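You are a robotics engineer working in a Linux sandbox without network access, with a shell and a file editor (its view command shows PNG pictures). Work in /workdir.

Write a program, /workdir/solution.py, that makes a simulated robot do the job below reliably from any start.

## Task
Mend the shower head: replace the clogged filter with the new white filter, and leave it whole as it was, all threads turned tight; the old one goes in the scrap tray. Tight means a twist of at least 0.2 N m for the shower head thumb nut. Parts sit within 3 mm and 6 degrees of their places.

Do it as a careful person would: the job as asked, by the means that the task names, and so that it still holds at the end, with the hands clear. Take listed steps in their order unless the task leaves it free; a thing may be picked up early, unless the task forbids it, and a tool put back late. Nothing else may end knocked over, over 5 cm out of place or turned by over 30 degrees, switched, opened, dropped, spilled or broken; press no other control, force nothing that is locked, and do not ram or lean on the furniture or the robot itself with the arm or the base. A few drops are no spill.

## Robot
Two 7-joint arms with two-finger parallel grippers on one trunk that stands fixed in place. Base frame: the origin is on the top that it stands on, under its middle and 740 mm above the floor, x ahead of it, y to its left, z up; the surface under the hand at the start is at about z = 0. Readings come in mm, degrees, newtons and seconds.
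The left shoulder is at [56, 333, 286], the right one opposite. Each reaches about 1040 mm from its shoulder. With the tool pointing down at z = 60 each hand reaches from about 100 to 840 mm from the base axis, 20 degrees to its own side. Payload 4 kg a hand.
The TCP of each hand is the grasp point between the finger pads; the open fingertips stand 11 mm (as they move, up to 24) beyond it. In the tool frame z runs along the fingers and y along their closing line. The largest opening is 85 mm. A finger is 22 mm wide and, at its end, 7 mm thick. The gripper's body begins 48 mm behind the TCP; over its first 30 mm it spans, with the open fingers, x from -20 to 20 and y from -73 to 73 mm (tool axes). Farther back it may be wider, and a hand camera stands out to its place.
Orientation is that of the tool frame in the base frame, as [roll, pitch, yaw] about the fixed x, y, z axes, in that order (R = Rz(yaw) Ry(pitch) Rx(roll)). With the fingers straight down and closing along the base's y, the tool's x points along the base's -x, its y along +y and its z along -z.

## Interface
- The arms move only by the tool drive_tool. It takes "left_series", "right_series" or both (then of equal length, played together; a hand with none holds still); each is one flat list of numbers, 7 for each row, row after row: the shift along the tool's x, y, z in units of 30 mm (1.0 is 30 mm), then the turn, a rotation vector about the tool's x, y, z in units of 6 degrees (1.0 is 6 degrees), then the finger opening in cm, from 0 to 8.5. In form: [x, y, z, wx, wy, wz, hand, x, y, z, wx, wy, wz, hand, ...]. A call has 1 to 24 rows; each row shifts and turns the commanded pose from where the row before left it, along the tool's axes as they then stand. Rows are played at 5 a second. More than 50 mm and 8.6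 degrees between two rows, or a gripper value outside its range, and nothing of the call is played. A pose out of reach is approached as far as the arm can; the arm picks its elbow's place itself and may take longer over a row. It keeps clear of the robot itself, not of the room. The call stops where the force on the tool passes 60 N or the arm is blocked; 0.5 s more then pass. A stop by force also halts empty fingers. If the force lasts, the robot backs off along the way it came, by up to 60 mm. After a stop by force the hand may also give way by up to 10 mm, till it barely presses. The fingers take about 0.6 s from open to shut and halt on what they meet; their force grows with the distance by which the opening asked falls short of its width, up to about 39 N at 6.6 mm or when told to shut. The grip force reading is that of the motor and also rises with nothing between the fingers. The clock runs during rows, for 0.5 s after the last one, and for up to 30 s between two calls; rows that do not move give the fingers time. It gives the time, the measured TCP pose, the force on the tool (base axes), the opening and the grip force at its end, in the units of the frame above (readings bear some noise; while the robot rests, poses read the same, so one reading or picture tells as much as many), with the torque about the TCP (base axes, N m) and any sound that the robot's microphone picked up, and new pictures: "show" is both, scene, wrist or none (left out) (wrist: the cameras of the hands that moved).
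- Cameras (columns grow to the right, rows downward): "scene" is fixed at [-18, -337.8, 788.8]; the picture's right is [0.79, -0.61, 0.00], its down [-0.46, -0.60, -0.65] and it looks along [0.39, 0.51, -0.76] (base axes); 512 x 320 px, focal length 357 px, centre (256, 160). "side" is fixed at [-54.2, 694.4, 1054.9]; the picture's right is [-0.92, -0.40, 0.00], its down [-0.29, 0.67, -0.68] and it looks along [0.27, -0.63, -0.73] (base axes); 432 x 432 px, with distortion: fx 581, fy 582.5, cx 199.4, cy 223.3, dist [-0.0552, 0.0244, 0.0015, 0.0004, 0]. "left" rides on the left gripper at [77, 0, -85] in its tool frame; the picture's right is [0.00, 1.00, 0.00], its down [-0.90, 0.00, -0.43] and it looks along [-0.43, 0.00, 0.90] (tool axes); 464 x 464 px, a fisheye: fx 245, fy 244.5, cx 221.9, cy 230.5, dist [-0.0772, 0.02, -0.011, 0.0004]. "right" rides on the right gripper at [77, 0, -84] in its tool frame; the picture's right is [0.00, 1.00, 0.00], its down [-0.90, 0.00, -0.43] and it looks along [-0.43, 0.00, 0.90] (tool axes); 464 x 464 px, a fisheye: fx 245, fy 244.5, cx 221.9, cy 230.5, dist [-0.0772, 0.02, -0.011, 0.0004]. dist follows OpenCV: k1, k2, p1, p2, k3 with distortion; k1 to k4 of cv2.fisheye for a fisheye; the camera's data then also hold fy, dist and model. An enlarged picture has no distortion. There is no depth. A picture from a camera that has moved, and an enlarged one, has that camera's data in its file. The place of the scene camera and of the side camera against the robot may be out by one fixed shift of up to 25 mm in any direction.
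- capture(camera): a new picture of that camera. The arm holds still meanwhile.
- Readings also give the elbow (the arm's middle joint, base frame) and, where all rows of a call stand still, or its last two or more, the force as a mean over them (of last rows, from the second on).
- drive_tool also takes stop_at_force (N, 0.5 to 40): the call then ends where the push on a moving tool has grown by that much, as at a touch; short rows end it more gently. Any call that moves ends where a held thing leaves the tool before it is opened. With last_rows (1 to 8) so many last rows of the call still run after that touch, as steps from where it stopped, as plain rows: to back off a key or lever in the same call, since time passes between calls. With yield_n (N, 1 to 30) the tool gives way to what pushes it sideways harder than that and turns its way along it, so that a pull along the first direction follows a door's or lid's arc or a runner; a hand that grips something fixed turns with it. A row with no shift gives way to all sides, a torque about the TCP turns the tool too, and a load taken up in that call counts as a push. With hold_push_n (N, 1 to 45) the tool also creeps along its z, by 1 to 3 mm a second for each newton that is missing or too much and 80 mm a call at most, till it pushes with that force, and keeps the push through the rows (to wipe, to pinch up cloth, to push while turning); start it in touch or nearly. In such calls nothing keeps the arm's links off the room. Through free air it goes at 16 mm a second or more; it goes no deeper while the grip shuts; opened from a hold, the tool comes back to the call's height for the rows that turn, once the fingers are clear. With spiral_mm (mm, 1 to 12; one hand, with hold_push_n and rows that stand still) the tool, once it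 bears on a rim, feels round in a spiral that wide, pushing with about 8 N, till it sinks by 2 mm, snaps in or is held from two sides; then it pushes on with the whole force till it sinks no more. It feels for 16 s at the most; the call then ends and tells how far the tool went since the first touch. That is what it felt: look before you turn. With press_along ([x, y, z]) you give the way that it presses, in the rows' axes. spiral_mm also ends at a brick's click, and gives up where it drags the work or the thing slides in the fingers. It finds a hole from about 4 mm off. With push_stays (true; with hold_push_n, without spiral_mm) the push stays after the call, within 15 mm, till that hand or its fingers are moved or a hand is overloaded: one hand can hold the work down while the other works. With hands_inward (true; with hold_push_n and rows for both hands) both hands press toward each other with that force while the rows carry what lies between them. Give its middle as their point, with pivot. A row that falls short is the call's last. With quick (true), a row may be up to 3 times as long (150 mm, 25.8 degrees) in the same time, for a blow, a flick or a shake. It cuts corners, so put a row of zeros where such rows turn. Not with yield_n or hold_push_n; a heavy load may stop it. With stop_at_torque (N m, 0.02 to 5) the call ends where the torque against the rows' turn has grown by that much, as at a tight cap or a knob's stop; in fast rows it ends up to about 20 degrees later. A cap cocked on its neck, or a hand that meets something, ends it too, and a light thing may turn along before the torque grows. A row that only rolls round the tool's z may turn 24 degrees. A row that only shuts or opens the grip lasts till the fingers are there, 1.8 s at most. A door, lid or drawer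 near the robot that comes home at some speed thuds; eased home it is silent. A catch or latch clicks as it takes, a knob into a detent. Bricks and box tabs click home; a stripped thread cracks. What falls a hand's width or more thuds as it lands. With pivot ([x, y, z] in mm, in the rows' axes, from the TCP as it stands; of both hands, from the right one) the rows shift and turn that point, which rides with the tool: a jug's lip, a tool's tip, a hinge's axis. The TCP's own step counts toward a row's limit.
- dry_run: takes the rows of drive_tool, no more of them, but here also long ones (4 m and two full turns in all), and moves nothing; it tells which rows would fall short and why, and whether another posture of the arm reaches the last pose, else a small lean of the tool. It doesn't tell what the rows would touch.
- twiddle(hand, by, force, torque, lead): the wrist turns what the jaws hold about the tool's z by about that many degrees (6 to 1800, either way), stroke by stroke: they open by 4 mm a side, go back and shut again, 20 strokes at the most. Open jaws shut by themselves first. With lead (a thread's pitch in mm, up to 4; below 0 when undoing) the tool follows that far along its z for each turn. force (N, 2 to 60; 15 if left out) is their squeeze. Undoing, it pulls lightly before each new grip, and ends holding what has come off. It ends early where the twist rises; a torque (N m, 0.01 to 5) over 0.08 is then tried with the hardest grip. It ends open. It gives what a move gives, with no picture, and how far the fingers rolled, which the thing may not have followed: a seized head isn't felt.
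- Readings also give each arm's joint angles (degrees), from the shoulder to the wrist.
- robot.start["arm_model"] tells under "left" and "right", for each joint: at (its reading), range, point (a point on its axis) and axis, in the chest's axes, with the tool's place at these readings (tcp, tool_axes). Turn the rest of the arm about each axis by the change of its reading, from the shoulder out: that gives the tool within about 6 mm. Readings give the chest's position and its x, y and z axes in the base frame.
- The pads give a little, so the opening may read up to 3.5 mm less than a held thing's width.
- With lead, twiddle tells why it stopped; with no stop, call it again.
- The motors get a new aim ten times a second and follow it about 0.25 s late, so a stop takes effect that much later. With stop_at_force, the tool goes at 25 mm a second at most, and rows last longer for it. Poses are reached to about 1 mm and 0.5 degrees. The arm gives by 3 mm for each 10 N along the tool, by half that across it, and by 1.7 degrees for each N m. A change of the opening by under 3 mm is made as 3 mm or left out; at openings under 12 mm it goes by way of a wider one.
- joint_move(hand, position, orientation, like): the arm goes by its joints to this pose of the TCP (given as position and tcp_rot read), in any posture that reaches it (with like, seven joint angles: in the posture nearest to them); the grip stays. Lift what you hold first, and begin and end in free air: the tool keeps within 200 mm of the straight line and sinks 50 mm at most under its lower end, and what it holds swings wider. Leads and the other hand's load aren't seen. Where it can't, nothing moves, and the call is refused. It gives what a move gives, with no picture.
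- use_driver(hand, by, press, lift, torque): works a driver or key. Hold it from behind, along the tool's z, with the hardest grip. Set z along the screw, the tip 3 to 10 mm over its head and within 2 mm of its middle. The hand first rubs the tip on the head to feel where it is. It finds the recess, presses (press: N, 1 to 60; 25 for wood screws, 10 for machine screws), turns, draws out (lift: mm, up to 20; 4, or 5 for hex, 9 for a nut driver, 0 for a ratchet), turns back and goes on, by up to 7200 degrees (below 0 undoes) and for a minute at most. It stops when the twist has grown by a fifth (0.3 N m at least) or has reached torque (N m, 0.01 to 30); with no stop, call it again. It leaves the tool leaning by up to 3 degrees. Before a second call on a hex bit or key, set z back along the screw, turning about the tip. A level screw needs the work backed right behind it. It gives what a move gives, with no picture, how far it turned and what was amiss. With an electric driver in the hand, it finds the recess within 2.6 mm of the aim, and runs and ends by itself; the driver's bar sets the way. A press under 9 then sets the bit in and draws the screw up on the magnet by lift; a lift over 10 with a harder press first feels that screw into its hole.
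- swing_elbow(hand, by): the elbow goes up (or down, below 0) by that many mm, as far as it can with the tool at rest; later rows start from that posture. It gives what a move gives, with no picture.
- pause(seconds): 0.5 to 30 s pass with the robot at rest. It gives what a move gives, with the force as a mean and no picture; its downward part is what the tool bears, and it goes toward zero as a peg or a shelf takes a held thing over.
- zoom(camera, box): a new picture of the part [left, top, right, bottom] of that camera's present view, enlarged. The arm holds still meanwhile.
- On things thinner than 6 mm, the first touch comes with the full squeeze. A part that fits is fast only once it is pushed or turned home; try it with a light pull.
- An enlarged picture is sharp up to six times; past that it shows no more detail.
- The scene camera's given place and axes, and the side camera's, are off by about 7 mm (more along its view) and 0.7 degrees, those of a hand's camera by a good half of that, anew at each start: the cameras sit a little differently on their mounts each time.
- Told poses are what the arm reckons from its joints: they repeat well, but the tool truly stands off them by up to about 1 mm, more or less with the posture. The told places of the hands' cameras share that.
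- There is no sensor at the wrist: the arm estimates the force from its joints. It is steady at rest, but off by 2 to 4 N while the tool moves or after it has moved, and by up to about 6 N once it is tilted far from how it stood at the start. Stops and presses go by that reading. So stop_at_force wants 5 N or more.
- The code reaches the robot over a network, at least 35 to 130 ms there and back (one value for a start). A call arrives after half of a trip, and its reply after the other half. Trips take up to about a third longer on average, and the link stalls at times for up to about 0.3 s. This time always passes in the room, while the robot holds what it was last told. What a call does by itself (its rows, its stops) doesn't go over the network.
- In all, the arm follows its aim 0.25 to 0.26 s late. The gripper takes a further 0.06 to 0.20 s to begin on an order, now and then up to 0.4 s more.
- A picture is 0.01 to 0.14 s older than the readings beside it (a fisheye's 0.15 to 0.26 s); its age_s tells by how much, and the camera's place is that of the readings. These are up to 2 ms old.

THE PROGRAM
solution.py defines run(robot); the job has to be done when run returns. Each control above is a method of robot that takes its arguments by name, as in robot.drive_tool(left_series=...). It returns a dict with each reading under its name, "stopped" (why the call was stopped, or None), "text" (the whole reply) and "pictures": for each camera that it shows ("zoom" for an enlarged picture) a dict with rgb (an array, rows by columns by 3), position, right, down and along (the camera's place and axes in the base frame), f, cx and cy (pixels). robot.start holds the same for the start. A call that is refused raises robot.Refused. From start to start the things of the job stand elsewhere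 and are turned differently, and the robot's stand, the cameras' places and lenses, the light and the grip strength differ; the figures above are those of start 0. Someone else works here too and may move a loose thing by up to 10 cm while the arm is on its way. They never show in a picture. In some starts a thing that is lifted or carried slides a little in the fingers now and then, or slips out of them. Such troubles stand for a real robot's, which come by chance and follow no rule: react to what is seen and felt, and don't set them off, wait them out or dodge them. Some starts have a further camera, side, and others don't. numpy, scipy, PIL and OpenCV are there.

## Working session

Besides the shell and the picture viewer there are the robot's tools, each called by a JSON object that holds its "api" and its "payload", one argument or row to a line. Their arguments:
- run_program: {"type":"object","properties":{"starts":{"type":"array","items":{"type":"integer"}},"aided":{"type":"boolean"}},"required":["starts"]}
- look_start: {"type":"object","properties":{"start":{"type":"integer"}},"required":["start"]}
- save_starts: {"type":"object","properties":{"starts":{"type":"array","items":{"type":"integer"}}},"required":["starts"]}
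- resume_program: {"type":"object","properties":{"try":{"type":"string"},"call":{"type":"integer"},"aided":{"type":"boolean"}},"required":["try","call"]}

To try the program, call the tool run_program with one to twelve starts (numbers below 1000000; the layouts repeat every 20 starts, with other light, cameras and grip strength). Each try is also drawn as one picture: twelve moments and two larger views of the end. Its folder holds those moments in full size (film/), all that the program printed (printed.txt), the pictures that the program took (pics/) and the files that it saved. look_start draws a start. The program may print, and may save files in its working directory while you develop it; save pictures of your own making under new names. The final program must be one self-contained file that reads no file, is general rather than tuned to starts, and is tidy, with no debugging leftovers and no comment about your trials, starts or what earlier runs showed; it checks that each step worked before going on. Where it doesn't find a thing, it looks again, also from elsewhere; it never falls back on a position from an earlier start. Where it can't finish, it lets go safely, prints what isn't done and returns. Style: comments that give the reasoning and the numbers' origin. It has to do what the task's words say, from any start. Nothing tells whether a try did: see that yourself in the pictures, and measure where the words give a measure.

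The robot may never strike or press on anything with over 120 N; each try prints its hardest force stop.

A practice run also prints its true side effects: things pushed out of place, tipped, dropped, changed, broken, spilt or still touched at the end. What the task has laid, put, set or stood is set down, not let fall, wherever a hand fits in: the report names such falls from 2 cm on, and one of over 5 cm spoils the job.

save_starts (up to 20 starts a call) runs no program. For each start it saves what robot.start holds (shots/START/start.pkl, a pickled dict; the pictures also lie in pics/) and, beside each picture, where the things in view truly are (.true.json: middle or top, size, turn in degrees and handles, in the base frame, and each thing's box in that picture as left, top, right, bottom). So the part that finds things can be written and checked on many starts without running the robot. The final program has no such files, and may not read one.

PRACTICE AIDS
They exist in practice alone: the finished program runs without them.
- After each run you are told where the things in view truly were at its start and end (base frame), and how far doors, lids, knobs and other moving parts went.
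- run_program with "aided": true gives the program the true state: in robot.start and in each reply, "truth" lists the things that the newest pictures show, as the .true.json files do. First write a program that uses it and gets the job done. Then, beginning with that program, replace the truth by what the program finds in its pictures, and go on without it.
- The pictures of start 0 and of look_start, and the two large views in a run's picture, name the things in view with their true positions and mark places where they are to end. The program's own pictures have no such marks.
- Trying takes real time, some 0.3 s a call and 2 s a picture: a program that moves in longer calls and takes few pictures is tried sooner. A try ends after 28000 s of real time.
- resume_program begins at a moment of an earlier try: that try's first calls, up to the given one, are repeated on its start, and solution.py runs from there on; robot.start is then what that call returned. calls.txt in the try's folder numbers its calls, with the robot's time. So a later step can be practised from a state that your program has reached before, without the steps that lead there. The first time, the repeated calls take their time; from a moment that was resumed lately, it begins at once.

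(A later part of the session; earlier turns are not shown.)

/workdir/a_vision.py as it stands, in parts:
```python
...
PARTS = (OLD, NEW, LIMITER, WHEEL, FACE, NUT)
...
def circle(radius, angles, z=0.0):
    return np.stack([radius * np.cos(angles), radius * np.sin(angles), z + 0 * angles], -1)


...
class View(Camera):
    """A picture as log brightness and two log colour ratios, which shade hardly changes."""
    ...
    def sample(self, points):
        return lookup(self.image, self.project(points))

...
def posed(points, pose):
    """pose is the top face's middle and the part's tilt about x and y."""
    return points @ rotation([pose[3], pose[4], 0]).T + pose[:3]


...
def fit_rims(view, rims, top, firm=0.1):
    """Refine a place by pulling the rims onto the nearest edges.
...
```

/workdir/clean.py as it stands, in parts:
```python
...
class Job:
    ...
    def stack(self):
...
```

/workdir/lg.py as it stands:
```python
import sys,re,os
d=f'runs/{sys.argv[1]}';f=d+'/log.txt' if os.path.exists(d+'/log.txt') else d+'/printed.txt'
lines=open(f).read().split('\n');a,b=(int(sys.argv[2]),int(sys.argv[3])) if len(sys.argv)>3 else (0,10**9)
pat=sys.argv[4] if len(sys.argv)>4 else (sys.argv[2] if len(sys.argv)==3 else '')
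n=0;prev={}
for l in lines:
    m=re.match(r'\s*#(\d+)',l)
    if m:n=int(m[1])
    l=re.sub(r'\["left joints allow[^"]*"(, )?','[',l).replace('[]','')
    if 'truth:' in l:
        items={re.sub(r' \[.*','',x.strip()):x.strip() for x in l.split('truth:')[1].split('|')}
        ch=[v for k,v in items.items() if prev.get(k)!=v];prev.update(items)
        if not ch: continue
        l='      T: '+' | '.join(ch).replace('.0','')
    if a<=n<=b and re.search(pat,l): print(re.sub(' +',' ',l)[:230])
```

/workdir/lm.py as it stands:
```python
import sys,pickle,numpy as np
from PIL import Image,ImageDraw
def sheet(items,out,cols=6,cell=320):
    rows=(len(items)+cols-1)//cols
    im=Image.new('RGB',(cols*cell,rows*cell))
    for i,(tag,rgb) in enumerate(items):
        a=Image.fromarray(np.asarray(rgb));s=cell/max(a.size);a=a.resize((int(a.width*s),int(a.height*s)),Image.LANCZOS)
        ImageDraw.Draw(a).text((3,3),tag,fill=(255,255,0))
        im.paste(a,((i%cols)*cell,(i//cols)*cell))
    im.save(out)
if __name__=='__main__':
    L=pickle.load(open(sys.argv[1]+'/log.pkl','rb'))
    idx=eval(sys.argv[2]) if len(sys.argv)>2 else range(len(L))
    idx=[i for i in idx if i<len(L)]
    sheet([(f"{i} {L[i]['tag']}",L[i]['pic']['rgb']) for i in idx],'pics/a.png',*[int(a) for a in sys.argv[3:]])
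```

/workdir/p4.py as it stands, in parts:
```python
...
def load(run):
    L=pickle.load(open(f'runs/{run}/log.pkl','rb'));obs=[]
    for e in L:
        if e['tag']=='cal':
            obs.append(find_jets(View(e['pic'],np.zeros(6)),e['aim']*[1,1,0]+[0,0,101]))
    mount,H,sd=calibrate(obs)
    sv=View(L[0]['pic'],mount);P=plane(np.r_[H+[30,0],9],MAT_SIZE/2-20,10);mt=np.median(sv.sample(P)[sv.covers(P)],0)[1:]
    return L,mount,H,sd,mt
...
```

```bash
cd /workdir; ls runs/010_start3 | head; grep -h "out of reach" runs/010_start*/printed.txt | cut -c1-700 | head -5; echo; grep -h -o "left joints allow[^\"]*" runs/010_start3/printed.txt | sed -n '1p;5p;60p;150p;250p;400p;560p'; head -c 600 runs/010_start3/calls.txt; grep -n "joint_move" runs/010_start3/printed.txt | head; cat p4.py | head -40
```

```text
calls.txt
film
film.png
log.pkl
pics
printed.txt
solution.py
  #659 t1120 locate>travel at [343.6, 39.4, 170.4] aim [ 316. -214.  170.] yaw 0 w 36.0 g 0 F [-0.1, 0.6, -0.4] Mz 0.08  ['left hand out of reach, approached as far as the arm can: row 4 (row 4: joint 1 at its end (1 is at the shoulder); short by 22.0 mm and 0.0 degrees)', "left joints allow a turn about the tool's z of: [270.0, -80.0]"]
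  #776 t1421 locate>travel at [352.3, 38.4, 170.3] aim [ 318. -230.  170.] yaw 0 w 36.0 g 0 F [0.4, 0.6, -0.1] Mz 0.03  ['left hand out of reach, approached as far as the arm can: row 3 (row 3: joint 1 at its end (1 is at the shoulder); short by 19.0 mm and 1.0 degrees)', "left joints allow a turn about the tool's z of: [270.0, -80.0]"]
  #705 t1235 locate>travel at [339.9, 39.8, 170.5] aim [ 319. -163.  170.] yaw 0 w 35.5 g 0 F [1.1, -1.0, -1.2] Mz 0.04  ['left hand out of reach, approached as far as the arm can: row 6 (row 6: joint 1 at its end (1 is at the shoulder); short by 28.0 mm and 0.0 degrees)', "left joints allow a turn about the tool's z of: [270.0, -80.0]"]
  #815 t1532 locate>travel at [331.8, 23.8, 289.7] aim [ 317. -179.  170.] yaw 0 w 36.4 g 0 F [2.1, 0.1, 0.6] Mz 0.12  ['left hand out of reach, approached as far as the arm can: row 3 (row 3: joint 1 at its end (1 is at the shoulder); short by 5.0 mm and 0.0 degrees)', "left joints allow a turn about the tool's z of: [260.0, -90.0]"]

left joints allow a turn about the tool's z of: [280.0, -130.0]
left joints allow a turn about the tool's z of: [140.0, -290.0]
left joints allow a turn about the tool's z of: [250.0, -240.0]
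left joints allow a turn about the tool's z of: [280.0, -180.0]
left joints allow a turn about the tool's z of: [260.0, -230.0]
left joints allow a turn about the tool's z of: [360.0, -140.0]
left joints allow a turn about the tool's z of: [270.0, -80.0]
1 3.1 s drive_tool
2 9.5 s joint_move
3 10.7 s drive_tool
4 10.8 s capture
5 10.8 s zoom
6 12.7 s drive_tool
7 12.7 s zoom
8 15.4 s drive_tool
9 16.4 s drive_tool
10 16.5 s zoom
11 20.8 s drive_tool
12 21.8 s drive_tool
13 21.9 s zoom
14 24.1 s drive_tool
15 25.1 s drive_tool
16 25.1 s zoom
17 27.1 s drive_tool
18 28.1 s drive_tool
19 28.1 s zoom
20 31.3 s drive_tool
21 31.4 s capture
22 32.4 s drive_tool
23 32.5 s capture
24 34.7 s drive_tool
25 34.8 s zoom
26 37.1 s drive_tool
27 37.1 s zoom
28 38.8 s drive_tool
29 40.7 s drive_tool
30 41.7 s drive_tool
31 42.6 s drive_tool
32 43.6 s drive_timport pickle,time,sys
from a_vision import *
from lm import sheet
np.set_printoptions(suppress=True,precision=2,linewidth=200)
def load(run):
    L=pickle.load(open(f'runs/{run}/log.pkl','rb'));obs=[]
    for e in L:
        if e['tag']=='cal':
            obs.append(find_jets(View(e['pic'],np.zeros(6)),e['aim']*[1,1,0]+[0,0,101]))
    mount,H,sd=calibrate(obs)
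    sv=View(L[0]['pic'],mount);P=plane(np.r_[H+[30,0],9],MAT_SIZE/2-20,10);mt=np.median(sv.sample(P)[sv.covers(P)],0)[1:]
    return L,mount,H,sd,mt
def draw(v,rims,pose,tag):
    im=np.clip(v.told['rgb']*1.3,0,255).astype(np.uint8)
    for (u,w) in trace(v,rims,pose)[1]: cv2.circle(im,(int(u*8),int(w*8)),8,(0,255,255),-1,cv2.LINE_AA,3)
    return tag,im
KEY={'nut':NUT,'face':FACE,'wheel':WHEEL,'limiter':LIMITER,'white':NEW,'clogged':OLD}
if __name__=='__main__':
    rng=np.random.default_rng(0);items=[];stats={}
    for run in ['005_start19','005_start5','005_start18','006_start19','006_start5','006_start18','006_start7']:
        L,mount,H,sd,mt=load(run);print(run,mount,H,round(sd,3),mt)
        for i,e in enumerate(L):
            for k,part in KEY.items():
                if k in e['tag'] and e['tag'].split()[0] in('held','held2','put','over','held3','held4') or (part is NUT and i in (1,2,7,11)):
                    t=[t for t in e['truth'] if k in t['name']]
                    if not t: continue
                    t=t[0];top=np.array(t['centre'])+[0,0,part.height/2]
                    if np.linalg.norm(top-e['aim'])>15: continue
                    v=View(e['pic'],mount);t0=time.time()
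                    g=top+np.r_[rng.uniform(-4,4,2),0]
                    pose,sup=fit_rims(v,part.rims,search_rims(v,part.rims,g,8))
                    stats.setdefault((k,e['tag'].split()[0]),[]).append(np.r_[pose-np.r_[top,0,0],sup,has_colour(v,part,pose,mt),time.time()-t0])
                    if run=='006_start18': items.append(draw(v,part.rims,pose,e['tag']))
    for k,a in stats.items():
        a=np.array(a);print('%-22s'%str(k),len(a),'mean',a[:,:5].mean(0),'max',abs(a[:,:5]).max(0),'sup',a[:,5].min().round(2),a[:,5].max().round(2),'col',a[:,6].min(),'t',a[:,7].max().round(2))
    sheet(items,'pics/a.png',6,320)
```

```bash
cd /workdir && cat > p8.py <<'E'
import pickle,sys,glob
from a_vision import *
np.set_printoptions(suppress=True,precision=2,linewidth=200)
def pic(e):
    p=dict(e['pic']);p['rgb']=cv2.imdecode(np.frombuffer(p.pop('png'),np.uint8),1)[...,::-1];return p
def view(e): return View(pic(e),e['mount'])
def tint(v,part,pose,mt):
    angles = np.linspace(0, 2 * np.pi, 40, endpoint=False)
    rings = [circle(r, angles) for r in np.linspace(6.5, min(part.rims[0].radius, 17) - 1.5, 5)]
    return np.median(v.sample(posed(np.stack(rings), pose)), (0, 1))[1:] - mt
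P={p.name:p for p in PARTS}
if __name__=='__main__':
    st={};fal={}
    for d in sorted(glob.glob('runs/'+sys.argv[1]+'*')):
        for e in pickle.load(open(d+'/log.pkl','rb')):
            for name,pose,sup in e['fits']:
                if name not in P: continue
                best=None
                for t in e['truth'] or []:
                    for nm in ([name] if 'filter' not in name else ['white filter','clogged filter']):
                        if nm in t['name'] and 'centre' in t and np.linalg.norm(np.array(t['centre'][:2])-pose[:2])<4 and abs(t['foot_top_z'][1]-pose[2])<4: best=nm,t
                if best is None: fal.setdefault(name,[]).append(sup);continue
                where='stud' if np.linalg.norm(pose[:2]-e['head'])<5 and pose[2]<130 else 'mat' if pose[2]<best[1]['foot_top_z'][1]-best[1]['foot_top_z'][0]+16 else 'air'
                st.setdefault((best[0],where,e['tag'][-3]),[]).append(np.r_[tint(view(e),P[best[0]],pose,e['tint']),sup,pose[2]-best[1]['foot_top_z'][1]])
    for k in sorted(st):
        a=np.array(st[k]);print('%-45s'%str(k),len(a),'min',a.min(0),'max',a.max(0))
    for k in fal: print('false',k,np.sort(fal[k])[::-1][:8])
E
python3 p8.py 010
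```

```text
('clogged filter', 'air', 'inspect')          4 min [ 0.34 -0.43  0.9  -1.66] max [ 0.41 -0.24  0.92 -0.9 ]
('clogged filter', 'mat', 'locate')           2 min [ 0.33 -0.27  0.99 -1.98] max [ 0.34 -0.27  0.99 -1.04]
('clogged filter', 'stud', 'locate')          2 min [ 0.38 -0.37  0.8  -1.81] max [ 0.39 -0.34  0.84 -1.74]
('flow limiter', 'air', 'inspect')            5 min [-0.27 -0.34  0.83 -1.19] max [-0.17 -0.3   0.89 -0.36]
('flow limiter', 'mat', 'locate')             4 min [-0.35 -0.28  0.97 -1.12] max [-0.32 -0.24  1.   -0.23]
('flow limiter', 'stud', 'inspect')           3 min [-0.22 -0.32  0.82 -1.22] max [-0.16 -0.29  0.86 -1.14]
('flow limiter', 'stud', 'locate')            4 min [-0.46 -0.63  0.74 -1.27] max [-0.44 -0.61  0.82 -0.87]
('spray face', 'air', 'inspect')              6 min [ 0.12 -0.05  0.66 -1.24] max [ 0.15 -0.01  0.76 -0.13]
('spray face', 'mat', 'locate')               4 min [ 0.07  0.06  0.81 -1.26] max [ 0.08  0.08  0.83 -0.64]
('spray face', 'stud', 'inspect')             2 min [ 0.15 -0.05  0.71 -1.48] max [ 0.15 -0.04  0.77 -0.72]
('spray face', 'stud', 'locate')              22 min [ 0.15 -0.85  0.69 -1.51] max [ 0.4  -0.04  0.79 -0.17]
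('spray face', 'stud', 'unscrew')             26 min [ 0.19 -0.87  0.45 -2.39] max [ 0.42 -0.08  0.61  0.24]
('swirl wheel', 'air', 'inspect')             5 min [-0.14  0.27  0.8  -1.63] max [-0.03  0.38  0.88 -0.71]
('swirl wheel', 'mat', 'locate')              4 min [-0.17  0.43  0.89 -0.92] max [-0.17  0.45  0.89 -0.26]
('swirl wheel', 'stud', 'inspect')            3 min [-0.07  0.26  0.82 -0.72] max [-0.03  0.29  0.83 -0.23]
('swirl wheel', 'stud', 'locate')             4 min [-0.22  0.37  0.68 -0.88] max [-0.19  0.41  0.76 -0.48]
('thumb nut', 'air', 'inspect')               23 min [ 0.37 -1.11  0.81 -1.98] max [ 0.5  -0.85  0.89 -0.47]
('thumb nut', 'mat', 'locate')                45 min [ 0.02 -0.7   0.86 -0.39] max [ 0.25 -0.19  0.93  0.85]
('thumb nut', 'stud', 'inspect')              40 min [ 0.48 -1.14  0.81 -2.01] max [ 0.5  -1.08  0.9  -0.4 ]
('thumb nut', 'stud', 'locate')               33 min [ 0.37 -0.93  0.92 -1.73] max [ 0.42 -0.84  1.    0.42]
('white filter', 'air', 'inspect')            4 min [ 0.15 -0.09  0.93 -1.59] max [ 0.17 -0.06  0.96 -0.38]
('white filter', 'mat', 'locate')             9 min [ 0.1  -0.01  0.99 -1.96] max [ 0.14  0.02  1.   -0.22]
('white filter', 'stud', 'inspect')           2 min [ 0.18 -0.1   0.93 -1.29] max [ 0.18 -0.09  0.95 -0.98]
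('white filter', 'stud', 'locate')            2 min [ 0.17 -0.09  0.82 -1.7 ] max [ 0.19 -0.08  0.84 -1.48]
false thumb nut [0.34 0.27 0.26 0.26 0.25 0.25 0.24 0.24]
false spray face [0.35 0.32 0.31 0.27 0.23 0.23 0.22 0.22]
false white filter [0.05]
```

```bash
cd /workdir && python3 lg.py 010_start0 tighten | head -70 | cut -c1-260 | sed -e 's/aim \[[^]]*\]//' 
```

```text
 #420 t592 tighten>take_nut at [330.5, 108.1, 126.3]  yaw 30 w 35.5 g 0 F [-0.7, 2.0, -0.4] Mz 0.12 
 #422 t636 fasten>tighten at [330.7, 110.8, 125.2]  yaw -129 w 37.9 g 0 F [0.3, 0.2, -0.5] Mz 0.01 STOP the twist at the wrist rose to the torque asked for ['fingers rolled: 493.0', 'strokes: 5', 'stopped: t
 #423 t640 tighten>take_nut at [331.2, 109.6, 127.3]  yaw 30 w 37.9 g 0 F [-0.7, 0.9, 0.5] Mz 0.13 
 #425 t642 fasten>tighten at [330.8, 109.5, 127.2]  yaw 20 w 26.8 g 38 F [0.2, 0.6, -0.3] Mz 0.14 
 #426 t644 fasten>tighten at [330.8, 109.5, 127.2]  yaw 20 w 36.4 g 0 F [0.1, 0.3, -0.3] Mz 0.01 
 #427 t645 tighten>take_nut at [330.9, 109.5, 127.3]  yaw 30 w 36.4 g 0 F [0.6, -1.0, 0.2] Mz 0.05 
 #429 t648 fasten>tighten at [330.8, 109.6, 127.3]  yaw 21 w 26.8 g 31 F [0.3, 0.8, 0.2] Mz 0.20 
 #430 t650 fasten>tighten at [330.7, 109.6, 127.3]  yaw 20 w 35.5 g 0 F [0.3, 0.7, 0.1] Mz 0.05 
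 #431 t651 tighten>take_nut at [330.8, 109.8, 127.2]  yaw 30 w 35.5 g 0 F [0.5, 1.6, 1.9] Mz 0.07 
 #433 t655 fasten>tighten at [330.7, 109.5, 127.3]  yaw 20 w 26.8 g 38 F [-0.9, 2.8, 1.3] Mz 0.11 
 #434 t656 fasten>tighten at [330.7, 109.5, 127.3]  yaw 20 w 36.4 g 0 F [-1.0, 2.6, 0.3] Mz -0.11 
 #435 t658 tighten>take_nut at [330.7, 109.6, 127.3]  yaw 30 w 36.4 g 0 F [0.9, 1.5, -0.5] Mz -0.06 
 #437 t672 fasten>tighten at [330.9, 110.1, 127.3]  yaw 3 w 40.0 g 0 F [-1.2, 1.5, -1.0] Mz -0.02 STOP the twist at the wrist rose to the torque asked for ['fingers rolled: 22.0', 'strokes: 2', 'stopped: the
 #438 t673 tighten>take_nut at [330.3, 109.5, 127.7]  yaw 30 w 36.0 g 0 F [-0.7, 0.9, 0.5] Mz 0.01 
 #440 t677 fasten>tighten at [330.2, 109.8, 127.7]  yaw 21 w 26.8 g 39 F [0.2, 2.3, 0.2] Mz 0.32 
 #441 t679 fasten>tighten at [330.2, 109.8, 127.7]  yaw 20 w 35.5 g 0 F [0.4, 1.9, -0.1] Mz 0.17 
 #442 t680 tighten>take_nut at [330.1, 109.8, 127.7]  yaw 30 w 35.5 g 0 F [0.1, 1.6, -2.2] Mz 0.01 
 #444 t683 fasten>tighten at [330.5, 109.7, 127.6]  yaw 21 w 26.8 g 31 F [0.8, 1.3, -0.5] Mz 0.25 
 #445 t684 fasten>tighten at [330.5, 109.7, 127.6]  yaw 20 w 35.5 g 0 F [1.1, 1.1, -0.2] Mz 0.16 
 #446 t686 tighten>take_nut at [330.6, 109.7, 127.7]  yaw 30 w 35.5 g 0 F [-0.6, 1.3, 0.4] Mz 0.03 
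 #448 t689 fasten>tighten at [330.6, 110.0, 127.5]  yaw 21 w 26.8 g 31 F [0.0, 0.6, -0.9] Mz 0.17 
 #449 t690 fasten>tighten at [330.6, 109.9, 127.6]  yaw 20 w 35.5 g 0 F [0.2, 0.0, -1.0] Mz 0.03 
 #450 t692 tighten>take_nut at [330.6, 110.0, 127.5]  yaw 30 w 35.5 g 0 F [-0.9, 0.7, -1.6] Mz 0.02 
 #452 t706 fasten>tighten at [330.4, 110.2, 127.4]  yaw 1 w 40.0 g 0 F [-0.6, 0.1, -1.6] Mz 0.10 STOP the twist at the wrist rose to the torque asked for ['fingers rolled: 22.0', 'strokes: 2', 'stopped: the 
 #453 t708 tighten>take_nut at [331.2, 109.8, 127.1]  yaw 30 w 36.0 g 0 F [-0.8, 1.4, -0.7] Mz 0.03 
 #455 t711 fasten>tighten at [330.8, 109.9, 127.1]  yaw 20 w 26.8 g 38 F [-1.6, -0.7, 0.1] Mz 0.22 
 #456 t712 fasten>tighten at [330.8, 109.9, 127.1]  yaw 20 w 35.5 g 0 F [-0.8, -0.3, 0.0] Mz 0.02 
 #457 t714 tighten>take_nut at [331.0, 109.9, 127.2]  yaw 30 w 35.5 g 0 F [0.1, 0.0, 0.1] Mz 0.01 
 #459 t717 fasten>tighten at [330.3, 109.7, 127.1]  yaw 20 w 26.8 g 31 F [-0.4, 2.8, 1.0] Mz 0.20 
 #460 t718 fasten>tighten at [330.7, 109.2, 127.4]  yaw 20 w 35.5 g 0 F [1.2, 1.8, 0.3] Mz 0.10 
 #461 t720 tighten>take_nut at [330.7, 109.2, 127.4]  yaw 30 w 35.5 g 0 F [0.2, 2.0, -0.8] Mz -0.04 
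 #463 t723 fasten>tighten at [330.7, 109.7, 127.3]  yaw 20 w 26.8 g 31 F [0.8, 2.4, 0.7] Mz 0.16 
 #464 t724 fasten>tighten at [330.7, 109.7, 127.3]  yaw 20 w 36.0 g 0 F [0.4, 1.8, 0.6] Mz 0.01 
 #465 t726 tighten>take_nut at [331.1, 109.7, 127.5]  yaw 30 w 36.0 g 0 F [-1.2, -0.4, 0.0] Mz -0.04 
 #467 t740 fasten>tighten at [331.6, 109.8, 127.2]  yaw 0 w 40.0 g 0 F [-0.3, 0.6, 1.4] Mz 0.10 STOP the twist at the wrist rose to the torque asked for ['fingers rolled: 22.0', 'strokes: 2', 'stopped: the t
 #468 t741 tighten>take_nut at [331.0, 109.9, 127.2]  yaw 30 w 36.0 g 0 F [-0.6, 1.0, -0.6] Mz 0.06 
 #470 t745 fasten>tighten at [330.2, 109.7, 127.2]  yaw 21 w 26.8 g 38 F [1.1, 2.4, 0.6] Mz 0.27 
 #471 t746 fasten>tighten at [330.3, 109.7, 127.2]  yaw 20 w 35.5 g 0 F [0.8, 1.5, -0.1] Mz 0.04 
 #472 t748 tighten>take_nut at [330.4, 110.2, 127.3]  yaw 30 w 35.5 g 0 F [-0.8, 1.0, -0.3] Mz 0.15 
 #474 t751 fasten>tighten at [330.2, 109.7, 127.3]  yaw 21 w 26.8 g 32 F [-1.1, 1.9, 0.1] Mz 0.23 
 #475 t752 fasten>tighten at [330.5, 109.4, 127.4]  yaw 20 w 36.0 g 0 F [0.0, 0.3, 0.3] Mz -0.04 
 #476 t754 tighten>take_nut at [330.7, 109.6, 127.4]  yaw 30 w 36.0 g 0 F [-2.5, 1.4, -1.6] Mz 0.11 
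 #478 t758 fasten>tighten at [330.6, 109.9, 127.4]  yaw 21 w 26.8 g 39 F [-0.8, -1.2, -0.5] Mz 0.32 
 #479 t759 fasten>tighten at [330.6, 109.9, 127.4]  yaw 20 w 35.5 g 0 F [-0.9, -1.2, -0.6] Mz 0.00 
 #480 t760 tighten>release at [330.6, 109.9, 127.4]  yaw 20 w 35.5 g 0 F [-0.7, -1.3, -0.6] Mz 0.01 
 #481 t762 tighten>release at [330.9, 109.2, 170.1]  yaw 20 w 35.5 g 0 F [-0.7, 1.5, -2.6] Mz -0.01 
 #622 t1027 tighten>take_nut at [330.4, 109.6, 127.2]  yaw 30 w 36.4 g 0 F [0.3, 2.8, 0.4] Mz 0.01 
 #624 t1071 fasten>tighten at [330.7, 110.1, 125.0]  yaw -129 w 39.6 g 0 F [1.6, 0.7, -1.0] Mz 0.02 STOP the twist at the wrist rose to the torque asked for ['fingers rolled: 499.0', 'strokes: 5', 'stopped: 
 #625 t1074 tighten>take_nut at [330.7, 109.2, 128.2]  yaw 30 w 36.4 g 0 F [1.0, 2.7, -1.6] Mz 0.03 
 #627 t1078 fasten>tighten at [331.0, 109.7, 128.1]  yaw 21 w 25.2 g 38 F [0.5, -0.2, -1.0] Mz 0.55 
 #628 t1080 fasten>tighten at [331.0, 109.7, 128.1]  yaw 20 w 36.0 g 0 F [0.4, 0.2, -0.8] Mz 0.13 
 #629 t1081 tighten>release at [331.0, 109.7, 128.1]  yaw 20 w 36.0 g 0 F [0.4, 0.2, -0.7] Mz 0.15 
 #630 t1082 tighten>release at [330.4, 109.9, 170.8]  yaw 20 w 36.0 g 0 F [2.0, 0.6, -2.4] Mz -0.08 
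 #749 t1337 tighten>take_nut at [330.8, 109.6, 127.6]  yaw 30 w 36.4 g 0 F [-0.8, 1.5, 1.8] Mz 0.08 
 #751 t1388 fasten>tighten at [330.5, 110.8, 125.1]  yaw -150 w 39.6 g 0 F [2.2, 0.7, -1.9] Mz 0.02 ['fingers rolled: 720.0', 'strokes: 5']
 #752 t1392 tighten>take_nut at [331.3, 109.2, 127.5]  yaw 30 w 36.4 g 0 F [-0.9, 0.1, -0.1] Mz 0.08 
 #754 t1395 fasten>tighten at [330.9, 109.5, 127.4]  yaw 20 w 26.8 g 38 F [1.8, -1.0, -1.0] Mz 0.29 
 #755 t1396 fasten>tighten at [330.9, 109.4, 127.3]  yaw 20 w 35.5 g 0 F [2.2, -1.1, -1.1] Mz 0.19 
 #756 t1398 tighten>take_nut at [330.9, 109.7, 128.0]  yaw 30 w 35.5 g 0 F [1.5, 0.2, -1.0] Mz -0.06 
 #758 t1401 fasten>tighten at [330.7, 109.7, 127.9]  yaw 21 w 25.9 g 38 F [-0.2, -0.4, -0.5] Mz 0.17 
 #759 t1402 fasten>tighten at [330.7, 109.7, 127.8]  yaw 20 w 36.0 g 0 F [0.3, -0.5, -0.5] Mz -0.09 
 #760 t1404 tighten>take_nut at [330.7, 109.7, 127.5]  yaw 30 w 36.0 g 0 F [0.1, 0.4, 0.6] Mz 0.02 
 #762 t1407 fasten>tighten at [330.8, 109.8, 127.5]  yaw 21 w 25.2 g 37 F [1.0, -0.3, 0.8] Mz 0.43 
 #763 t1408 fasten>tighten at [330.5, 109.7, 127.4]  yaw 20 w 36.0 g 0 F [1.6, -0.5, 0.5] Mz 0.07 
 #764 t1410 tighten>release at [330.6, 109.7, 127.4]  yaw 20 w 36.0 g 0 F [1.5, -0.5, 0.6] Mz 0.07 
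 #765 t1411 tighten>release at [331.1, 108.8, 170.1]  yaw 20 w 36.0 g 0 F [0.1, 2.7, -0.2] Mz 0.02 
```

```bash
cd /workdir && grep -h "fingers rolled" runs/010_start{0,3}/printed.txt | sed -e 's/.*STOP//' | cut -c1-400 | head -12; python3 - <<'E'
import pickle
s=pickle.load(open('/workdir/shots/0/start.pkl','rb'))
print([k for k in s])
m=s['arm_model']['left']
print(m)
E
```

```text
 the twist at the wrist rose to the torque asked for ['fingers rolled: 493.0', 'strokes: 5', 'stopped: the twist at the wrist rose to the torque asked for']
 the twist at the wrist rose to the torque asked for ['fingers rolled: 22.0', 'strokes: 2', 'stopped: the twist at the wrist rose to the torque asked for']
 the twist at the wrist rose to the torque asked for ['fingers rolled: 22.0', 'strokes: 2', 'stopped: the twist at the wrist rose to the torque asked for']
 the twist at the wrist rose to the torque asked for ['fingers rolled: 22.0', 'strokes: 2', 'stopped: the twist at the wrist rose to the torque asked for']
 the twist at the wrist rose to the torque asked for ['fingers rolled: 499.0', 'strokes: 5', 'stopped: the twist at the wrist rose to the torque asked for']
  #751 t1388 fasten>tighten at [330.5, 110.8, 125.1] aim [330.9 109.6 127.4] yaw -150 w 39.6 g 0 F [2.2, 0.7, -1.9] Mz 0.02  ['fingers rolled: 720.0', 'strokes: 5']
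 the twist at the wrist rose to the torque asked for ['fingers rolled: 533.0', 'strokes: 5', 'stopped: the twist at the wrist rose to the torque asked for']
 the twist at the wrist rose to the torque asked for ['fingers rolled: 493.0', 'strokes: 5', 'stopped: the twist at the wrist rose to the torque asked for']
 the twist at the wrist rose to the torque asked for ['fingers rolled: 21.0', 'strokes: 2', 'stopped: the twist at the wrist rose to the torque asked for']
 the twist at the wrist rose to the torque asked for ['fingers rolled: 22.0', 'strokes: 2', 'stopped: the twist at the wrist rose to the torque asked for']
 the twist at the wrist rose to the torque asked for ['fingers rolled: 22.0', 'strokes: 2', 'stopped: the twist at the wrist rose to the torque asked for']
 the twist at the wrist rose to the torque asked for ['fingers rolled: 537.0', 'strokes: 5', 'stopped: the twist at the wrist rose to the torque asked for']
['stopped', 'text', 'clock', 'left_position', 'left_tcp_rot', 'left_contact_force', 'left_moment', 'left_width', 'left_grip_force', 'left_joint angles', 'left_elbow', 'right_position', 'right_tcp_rot', 'right_contact_force', 'right_moment', 'right_width', 'right_grip_force', 'right_joint angles', 'right_elbow', 'chest position', 'chest axes', 'pictures', 'arm_model']
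{'at': [-53.03, 31.44, -87.68, 89.08, 31.47, 89.48, 145.45], 'range': [[-175.0, 175.0], [-126.0, 126.0], [-175.0, 175.0], [2.0, 145.0], [-175.0, 175.0], [-117.0, 117.0], [-175.0, 175.0]], 'point': [[60.0, 330.0, -128.3], [55.7, 333.2, 0.0], [116.6, 424.7, 179.5], [179.5, 507.9, 362.3], [348.2, 385.3, 364.1], [435.4, 325.2, 363.3], [435.6, 325.0, 195.9]], 'axis': [[0.0, 0.0, -1.0], [-0.7989, 0.6014, 0.0], [0.3137, 0.4167, 0.8532], [0.4804, 0.7054, -0.5212], [0.824, -0.5666, -0.0075], [0.5666, 0.824, 0.001], [0.0019, -0.0001, -1.0]], 'slides': [False, False, False, False, False, False, False], 'tcp': [435.9, 325.0, 53.8], 'tool_axes': [[-1.0, -0.0006, -0.0019], [-0.0006, 1.0, -0.0001], [0.0019, -0.0001, -1.0]]}
```

```bash
cd /workdir && python3 lg.py 010_start0 | awk '/put on the white filter/{f=1} /put on the flow limiter/{f=0} f' | grep -E "press|stack|T:" | cut -c1-170; for s in 0 3; do python3 lg.py 010_start$s | awk '/lay the clogged/{f=1} /put on the white/{f=0} f' | grep -E "twist_off|draw_off|plate|T:" | cut -c1-150; done
```

```text
 T: white filter [459, -40] z[24, 36] tilt0
 T: white filter [295, 108] z[145, 157] tilt0
 #221 t351 stack>enter at [330.3, 110.2, 142.0] aim [330.5 111.3 142.8] yaw 0 w 39.1 g 38 F [-0.3, -0.4, 0.4] Mz 0.20 
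 T: white filter [330, 110] z[118, 130] tilt0
 #226 t355 enter>press at [330.8, 109.8, 139.7] aim [331.2 111.8 140.7] yaw 0 w 39.1 g 38 F [-0.7, -0.8, 0.7] Mz 0.02 
 #227 t356 enter>press at [330.7, 110.2, 137.7] aim [331.2 111.8 138.7] yaw 0 w 39.1 g 38 F [0.1, -0.5, 1.2] Mz 0.08 
 #228 t357 enter>press at [330.8, 109.8, 135.8] aim [331.2 111.8 136.7] yaw 0 w 39.1 g 38 F [-0.8, -0.2, 0.3] Mz 0.13 
 #229 t358 enter>press at [330.9, 110.2, 133.4] aim [331.2 111.8 134.7] yaw 0 w 39.1 g 38 F [-0.6, 0.0, 0.1] Mz 0.11 
 #230 t359 enter>press at [331.1, 110.0, 132.3] aim [331.2 111.8 132.7] yaw 0 w 39.1 g 38 F [-0.8, -0.2, 0.2] Mz 0.08 
 #231 t360 enter>press at [331.0, 109.8, 129.7] aim [331.2 111.8 130.7] yaw 0 w 39.1 g 38 F [-1.3, -0.1, 0.3] Mz 0.09 
 #232 t361 stack>press at [330.7, 110.9, 124.9] aim [331.2 111.8 125.7] yaw 0 w 39.1 g 38 F [-0.5, 0.1, 0.4] Mz 0.12 
 #233 t362 stack>press at [331.1, 110.3, 121.4] aim [331.2 111.8 120.7] yaw 0 w 39.1 g 38 F [-1.5, 1.1, 3.6] Mz -0.03 
 #234 t363 stack>press at [330.9, 110.1, 117.5] aim [331.2 111.8 115.7] yaw 0 w 39.1 g 38 F [0.0, 0.3, 7.1] Mz 0.01 
 #235 t364 stack>press at [331.1, 109.9, 111.9] aim [331.2 111.8 110.7] yaw 0 w 39.1 g 38 F [-1.2, 0.5, 8.0] Mz 0.04 
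 #236 t365 stack>press at [331.0, 109.7, 107.6] aim [331.2 111.8 105.7] yaw 0 w 39.1 g 38 F [-0.8, 0.7, 7.6] Mz 0.13 
 #237 t366 stack>press at [331.0, 109.9, 102.5] aim [331.2 111.8 100.7] yaw 0 w 39.1 g 38 F [-1.3, 0.3, 7.3] Mz 0.04 
 #238 t367 stack>press at [330.8, 109.6, 97.2] aim [331.2 111.8 95.7] yaw 0 w 39.1 g 38 F [-1.2, 0.3, 6.8] Mz 0.17 
 #239 t368 stack>press at [331.0, 109.7, 92.3] aim [331.2 111.8 90.7] yaw 0 w 39.1 g 39 F [-1.6, 1.1, 7.4] Mz 0.10 
 #240 t369 stack>press at [330.9, 109.7, 86.9] aim [331.2 111.8 85.7] yaw 0 w 39.1 g 38 F [-1.9, 1.3, 8.1] Mz 0.15 
 #241 t370 stack>press at [331.0, 109.7, 85.2] aim [331.2 111.8 82.5] yaw 0 w 39.1 g 39 F [-2.4, 1.2, 10.6] Mz 0.02 
 #242 t371 stack>press at [331.0, 109.7, 85.2] aim [331.2 111.8 81. ] yaw 0 w 39.1 g 38 F [-3.1, 2.0, 15.4] Mz 0.02 
 #243 t372 stack>press at [331.1, 109.6, 85.2] aim [331.2 111.8 79.5] yaw 0 w 39.1 g 37 F [-3.5, 2.1, 17.7] Mz 0.06 
 #244 t373 stack>press at [331.2, 109.6, 85.1] aim [331.2 111.8 78. ] yaw 0 w 39.1 g 38 F [-4.3, 2.8, 22.6] Mz -0.01 
 #245 t374 stack>press at [331.2, 109.5, 84.8] aim [331.2 111.8 76.6] yaw -0 w 39.1 g 38 F [-3.7, 1.9, 24.4] Mz -0.07 
 #246 t375 stack>press at [331.2, 109.3, 84.0] aim [331.2 111.8 75.5] yaw -0 w 39.1 g 38 F [-4.0, 2.0, 25.2] Mz -0.05 
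 #247 t376 bring>stack at [331.1, 108.7, 83.9] aim [331.2 109.3 83.5] yaw 0 w 39.1 g 38 F [-1.1, 4.3, 5.7] Mz 0.04 
 #248 t378 stack>release at [331.1, 108.9, 83.9] aim [331.2 109.3 83.5] yaw 0 w 52.0 g 0 F [-0.8, 1.2, 1.1] Mz 0.04 
 #249 t379 stack>release at [330.9, 108.0, 169.2] aim [331.2 109.3 170. ] yaw 0 w 52.0 g 0 F [0.0, -0.1, -1.2] Mz 0.01 
 T: white filter [331, 109] z[61, 73] tilt0
 #172 t285 draw_off>twist_off at [329.9, 109.5, 86.4] aim [330.6 111.7 86.8] yaw -45 w 40.0 g 31 F [1.3, 0.3, -1.3] Mz -0.03 
 T: clogged filter [330, 109] z[61, 73] tilt0
 fit[25] plate [330.49 109.45 61.11 0.84 1.72] sup 0.55
 #174 t289 draw_off>twist_off at [330.2, 109.3, 93.8] aim [330.6 111.7 94.8] yaw -45 w 40.0 g 31 F [-0.3, 0.2, -0.2] Mz -0.06 
 T: clogged filter [330, 109] z[69, 81] tilt0 | body [330, 109] z[9, 112] tilt0
 fit[26] plate [330.38 109.5 60.65 1.2 1.35] sup 0.66
 #176 t293 draw_off>twist_off at [330.1, 110.0, 101.8] aim [330.6 111.7 102.8] yaw -45 w 40.0 g 31 F [-0.3, -0.1, -0.5] Mz 0.05 
 T: clogged filter [330, 110] z[77, 89] tilt0
 fit[27] plate [330.31 109.54 60.29 0.56 0.07] sup 0.62
 #178 t297 draw_off>twist_off at [329.7, 109.8, 109.6] aim [330.6 111.7 110.8] yaw -45 w 40.0 g 31 F [0.3, 0.5, -1.1] Mz -0.09 
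 T: clogged filter [330, 110] z[84, 97] tilt0 | body [330, 110] z[9, 112] tilt0
 fit[28] plate [330.83 109.84 60.11 -0.21 -0.3 ] sup 0.76
 #180 t301 draw_off>twist_off at [330.4, 109.9, 117.7] aim [330.6 111.7 118.8] yaw -45 w 40.0 g 31 F [-1.1, 1.9, -0.5] Mz 0.03 
 T: clogged filter [331, 110] z[92, 105] tilt0
 fit[29] plate [330.56 110.08 60.35 -0.09 -0.35] sup 0.71
 #182 t305 draw_off>twist_off at [330.1, 109.7, 126.1] aim [330.6 111.7 126.8] yaw -45 w 40.0 g 31 F [-0.1, 1.4, -1.8] Mz 0.06 
 T: clogged filter [330, 110] z[101, 113] tilt0
 fit[30] plate [330.68 109.81 60.09 0.18 -0.12] sup 0.78
 #184 t309 draw_off>twist_off at [330.1, 110.2, 133.9] aim [330.6 111.7 134.8] yaw -45 w 40.0 g 31 F [-0.4, 1.2, -1.3] Mz -0.09 
 T: clogged filter [330, 110] z[109, 121] tilt0
 fit[31] plate [330.47 109.89 60.17 0.13 0.02] sup 0.75
 #186 t310 fetch>draw_off at [330.2, 110.2, 145.2] aim [330.6 111.7 145.3] yaw -45 w 40.0 g 31 F [-0.6, 0.8, -1.0] Mz -0.01 
 T: clogged filter [330, 110] z[120, 132] tilt0
 T: clogged filter [269, -167] z[145, 158] tilt0
 T: clogged filter [310, -172] z[13, 25] tilt0
 #146 t254 draw_off>twist_off at [330.0, 160.8, 85.8] aim [329.8 161.1 85.6] yaw -45 w 40.0 g 40 F [2.7, -2.5, 0.2] Mz 0.08 
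 T: clogged filter [330, 161] z[61, 74] tilt1
 fit[24] plate [329.76 161.36 60.2 1.04 0.39] sup 0.60
 #148 t258 draw_off>twist_off at [329.2, 160.9, 93.8] aim [329.8 161.1 93.6] yaw -45 w 40.0 g 40 F [2.3, -2.6, -0.3] Mz 0.06 
 T: clogged filter [329, 161] z[69, 82] tilt1
 fit[25] plate [329.64 161.01 60.73 0.28 1.52] sup 0.66
 #150 t262 draw_off>twist_off at [329.3, 160.9, 101.2] aim [329.8 161.1 101.6] yaw -45 w 40.0 g 40 F [2.5, -2.3, 0.9] Mz -0.11 
 T: clogged filter [329, 161] z[77, 89] tilt1
 fit[26] plate [329.56 161.38 60.52 1.4 0.88] sup 0.67
 #152 t266 draw_off>twist_off at [329.5, 161.0, 110.1] aim [329.8 161.1 109.6] yaw -45 w 40.0 g 40 F [1.4, -2.3, 1.6] Mz -0.19 
 T: clogged filter [330, 161] z[85, 98] tilt1 | body [330, 160] z[9, 113] tilt1
 fit[27] plate [329.53 161.18 60.13 -0.41 -0.54] sup 0.77
 #154 t270 draw_off>twist_off at [329.7, 160.8, 117.2] aim [329.8 161.1 117.6] yaw -45 w 40.0 g 40 F [1.2, -2.2, -1.2] Mz -0.07 
 T: clogged filter [330, 160] z[92, 105] tilt1 | body [330, 160] z[9, 112] tilt0
 fit[28] plate [329.99 160.71 59.77 -0.27 -0.43] sup 0.74
 #156 t274 draw_off>twist_off at [329.9, 160.7, 125.4] aim [329.8 161.1 125.6] yaw -45 w 40.0 g 40 F [1.4, -2.7, 3.5] Mz 0.24 
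 T: clogged filter [330, 161] z[101, 114] tilt1
 fit[29] plate [329.85 160.78 60.01 -0.33 -0.57] sup 0.77
 #158 t278 draw_off>twist_off at [329.6, 161.2, 133.6] aim [329.8 161.1 133.6] yaw -45 w 40.0 g 40 F [2.5, -2.4, 1.3] Mz -0.03 
 T: clogged filter [330, 161] z[109, 122] tilt1
 fit[30] plate [330.19 160.8 59.88 -0.13 -0.5 ] sup 0.83
 #160 t280 fetch>draw_off at [329.5, 161.0, 144.7] aim [329.8 161.1 144.7] yaw -45 w 40.0 g 40 F [2.9, -1.7, -0.1] Mz -0.23 
 T: clogged filter [330, 161] z[120, 133] tilt1
 T: clogged filter [269, -114] z[146, 158] tilt1
 T: clogged filter [310, -119] z[13, 25] tilt0
```

```bash
cd /workdir && cat > p9.py <<'E'
from p8 import *
import a_vision as A
def rims_scaled(rims,s): return tuple(r._replace(radius=r.radius*s) for r in rims)
st={}
for d in sorted(glob.glob('runs/010*')):
    cnt={}
    for e in pickle.load(open(d+'/log.pkl','rb')):
        for name,pose,sup in e['fits']:
            if name not in P or sup<0.6: continue
            best=None
            for t in e['truth'] or []:
                for nm in ([name] if 'filter' not in name else ['white filter','clogged filter']):
                    if nm in t['name'] and 'centre' in t and np.linalg.norm(np.array(t['centre'][:2])-pose[:2])<4 and abs(t['foot_top_z'][1]-pose[2])<4: best=nm,t
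            if best is None: continue
            part=P[best[0]]
            top=best[1]['centre'][2]+part.height/2
            where='stud' if np.linalg.norm(pose[:2]-e['head'])<5 and pose[2]<130 else 'mat' if pose[2]<part.height+16 else 'air'
            if where=='mat': top=(9 if best[0]!='clogged filter' else 13)+part.height
            k=(name,where,e['tag'][-3]);cnt[k]=cnt.get(k,0)+1
            if cnt[k]>3: continue
            v=view(e)
            zs=[fit_rims(v,rims_scaled(part.rims,s),pose[:3])[0][2]-top for s in (1,0.995)]
            st.setdefault(k,{}).setdefault(d[-7:],[]).append(zs)
for k in sorted(st):
    print('%-40s'%str(k),' '.join('%s %s'%(d.split('t')[-1],np.mean(v,0)) for d,v in st[k].items()))
E
python3 p9.py; python3 - <<'E'
import pickle
L=pickle.load(open('/workdir/runs/010_start3/log.pkl','rb'))
print(L[12]['truth'])
E
```

```text
('flow limiter', 'air', 'inspect')       0 [-0.79 -0.38] 3 [-1.02 -0.61]
('flow limiter', 'mat', 'locate')        0 [-0.24  0.88] 3 [-0.67  0.46]
('flow limiter', 'stud', 'inspect')      0 [-0.69 -0.28] 3 [-0.76 -0.36]
('flow limiter', 'stud', 'locate')       0 [-1.42 -0.6 ] 3 [-1.42 -0.65]
('spray face', 'air', 'inspect')         0 [-0.25  0.11] 3 [-0.79 -0.4 ]
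('spray face', 'mat', 'locate')          0 [-0.65  0.36] 3 [-1.07 -0.06]
('spray face', 'stud', 'inspect')        0 [-0.74 -0.39] 3 [-1.52 -1.15]
('spray face', 'stud', 'locate')         0 [-0.2   0.52] 3 [-0.88 -0.12]
('spray face', 'stud', 'unscrew')        3 [-1.17 -0.42]
('swirl wheel', 'air', 'inspect')        0 [-0.45  0.02] 3 [-1.   -0.56]
('swirl wheel', 'mat', 'locate')         0 [-0.51  0.58] 3 [-0.67  0.47]
('swirl wheel', 'stud', 'inspect')       0 [-0.89 -0.45] 3 [-1.2  -0.77]
('swirl wheel', 'stud', 'locate')        0 [-1.03 -0.24] 3 [-1.33 -0.58]
('thumb nut', 'air', 'inspect')          0 [-1.19 -0.79] 3 [-1.59 -1.19] 5 [-0.51 -0.09] 9 [-0.16  0.24]
('thumb nut', 'mat', 'locate')           0 [0.36 1.4 ] 3 [-0.31  0.83] 5 [0.26 1.39] 9 [0.68 1.73]
('thumb nut', 'stud', 'inspect')         0 [-0.98 -0.55] 3 [-1.16 -0.75]
('thumb nut', 'stud', 'locate')          0 [-1.22 -0.59] 1 [-0.15  0.5 ] 19 [-0.64 -0.02] 3 [-1.53 -0.84] 5 [-0.77 -0.17] 9 [-0.38  0.23]
('white filter', 'air', 'inspect')       0 [-0.97 -0.54] 3 [-1.09 -0.64]
('white filter', 'mat', 'locate')        0 [-1.41 -0.26] 1 [-0.29  0.88] 19 [-0.92  0.27] 3 [-1.81 -0.68] 5 [-1.57 -0.44] 9 [-0.84  0.26]
('white filter', 'stud', 'inspect')      0 [-0.97 -0.5 ] 3 [-1.29 -0.85]
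('white filter', 'stud', 'locate')       0 [-1.66 -0.74] 3 [-1.75 -0.82]
[{'name': 'white filter', 'centre': [347.0, -28.0, 15.0], 'size': [40.0, 38.0, 12.0], 'yaw': 96.0, 'tilt': 0, 'foot_top_z': [9.0, 21.0]}, {'name': 'swirl wheel', 'centre': [330.0, 161.0, 90.0], 'size': [40.0, 40.0, 11.0], 'yaw': -89.0, 'tilt': 0, 'foot_top_z': [84.0, 95.0]}, {'name': 'spray face', 'centre': [330.0, 161.0, 81.0], 'size': [56.0, 55.0, 40.0], 'yaw': -89.0, 'tilt': 0, 'foot_top_z': [61.0, 101.0]}, {'name': 'shower head thumb nut', 'centre': [331.0, 161.0, 127.0], 'size': [27.0, 27.0, 14.0], 'yaw': 5.0, 'tilt': 0, 'foot_top_z': [120.0, 134.0]}, {'name': 'scrap tray', 'top': [310.0, -120.0, 13.0], 'size': [94.0, 79.0], 'yaw': -90.0}, {'name': 'shower head body', 'centre': [330.0, 160.0, 61.0], 'size': [56.0, 56.0, 103.0], 'yaw': -88.0, 'tilt': 0, 'foot_top_z': [9.0, 112.0]}, {'name': 'shower head parts board', 'centre': [360.0, 160.0, 13.0], 'size': [780.0, 330.0, 26.0], 'yaw': -90.0, 'tilt': 0, 'foot_top_z': [0.0, 26.0]}, {'name': 'shower head leaflet', 'centre': [637.0, 160.0, 133.0], 'size': [420.0, 193.0, 265.0], 'yaw': -90.0, 'tilt': 0, 'foot_top_z': [0.0, 265.0]}, {'name': 'scrap tray', 'centre': [310.0, -120.0, 20.0], 'size': [100.0, 85.0, 22.0], 'yaw': -90.0, 'tilt': 0, 'foot_top_z': [9.0, 31.0]}]
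```

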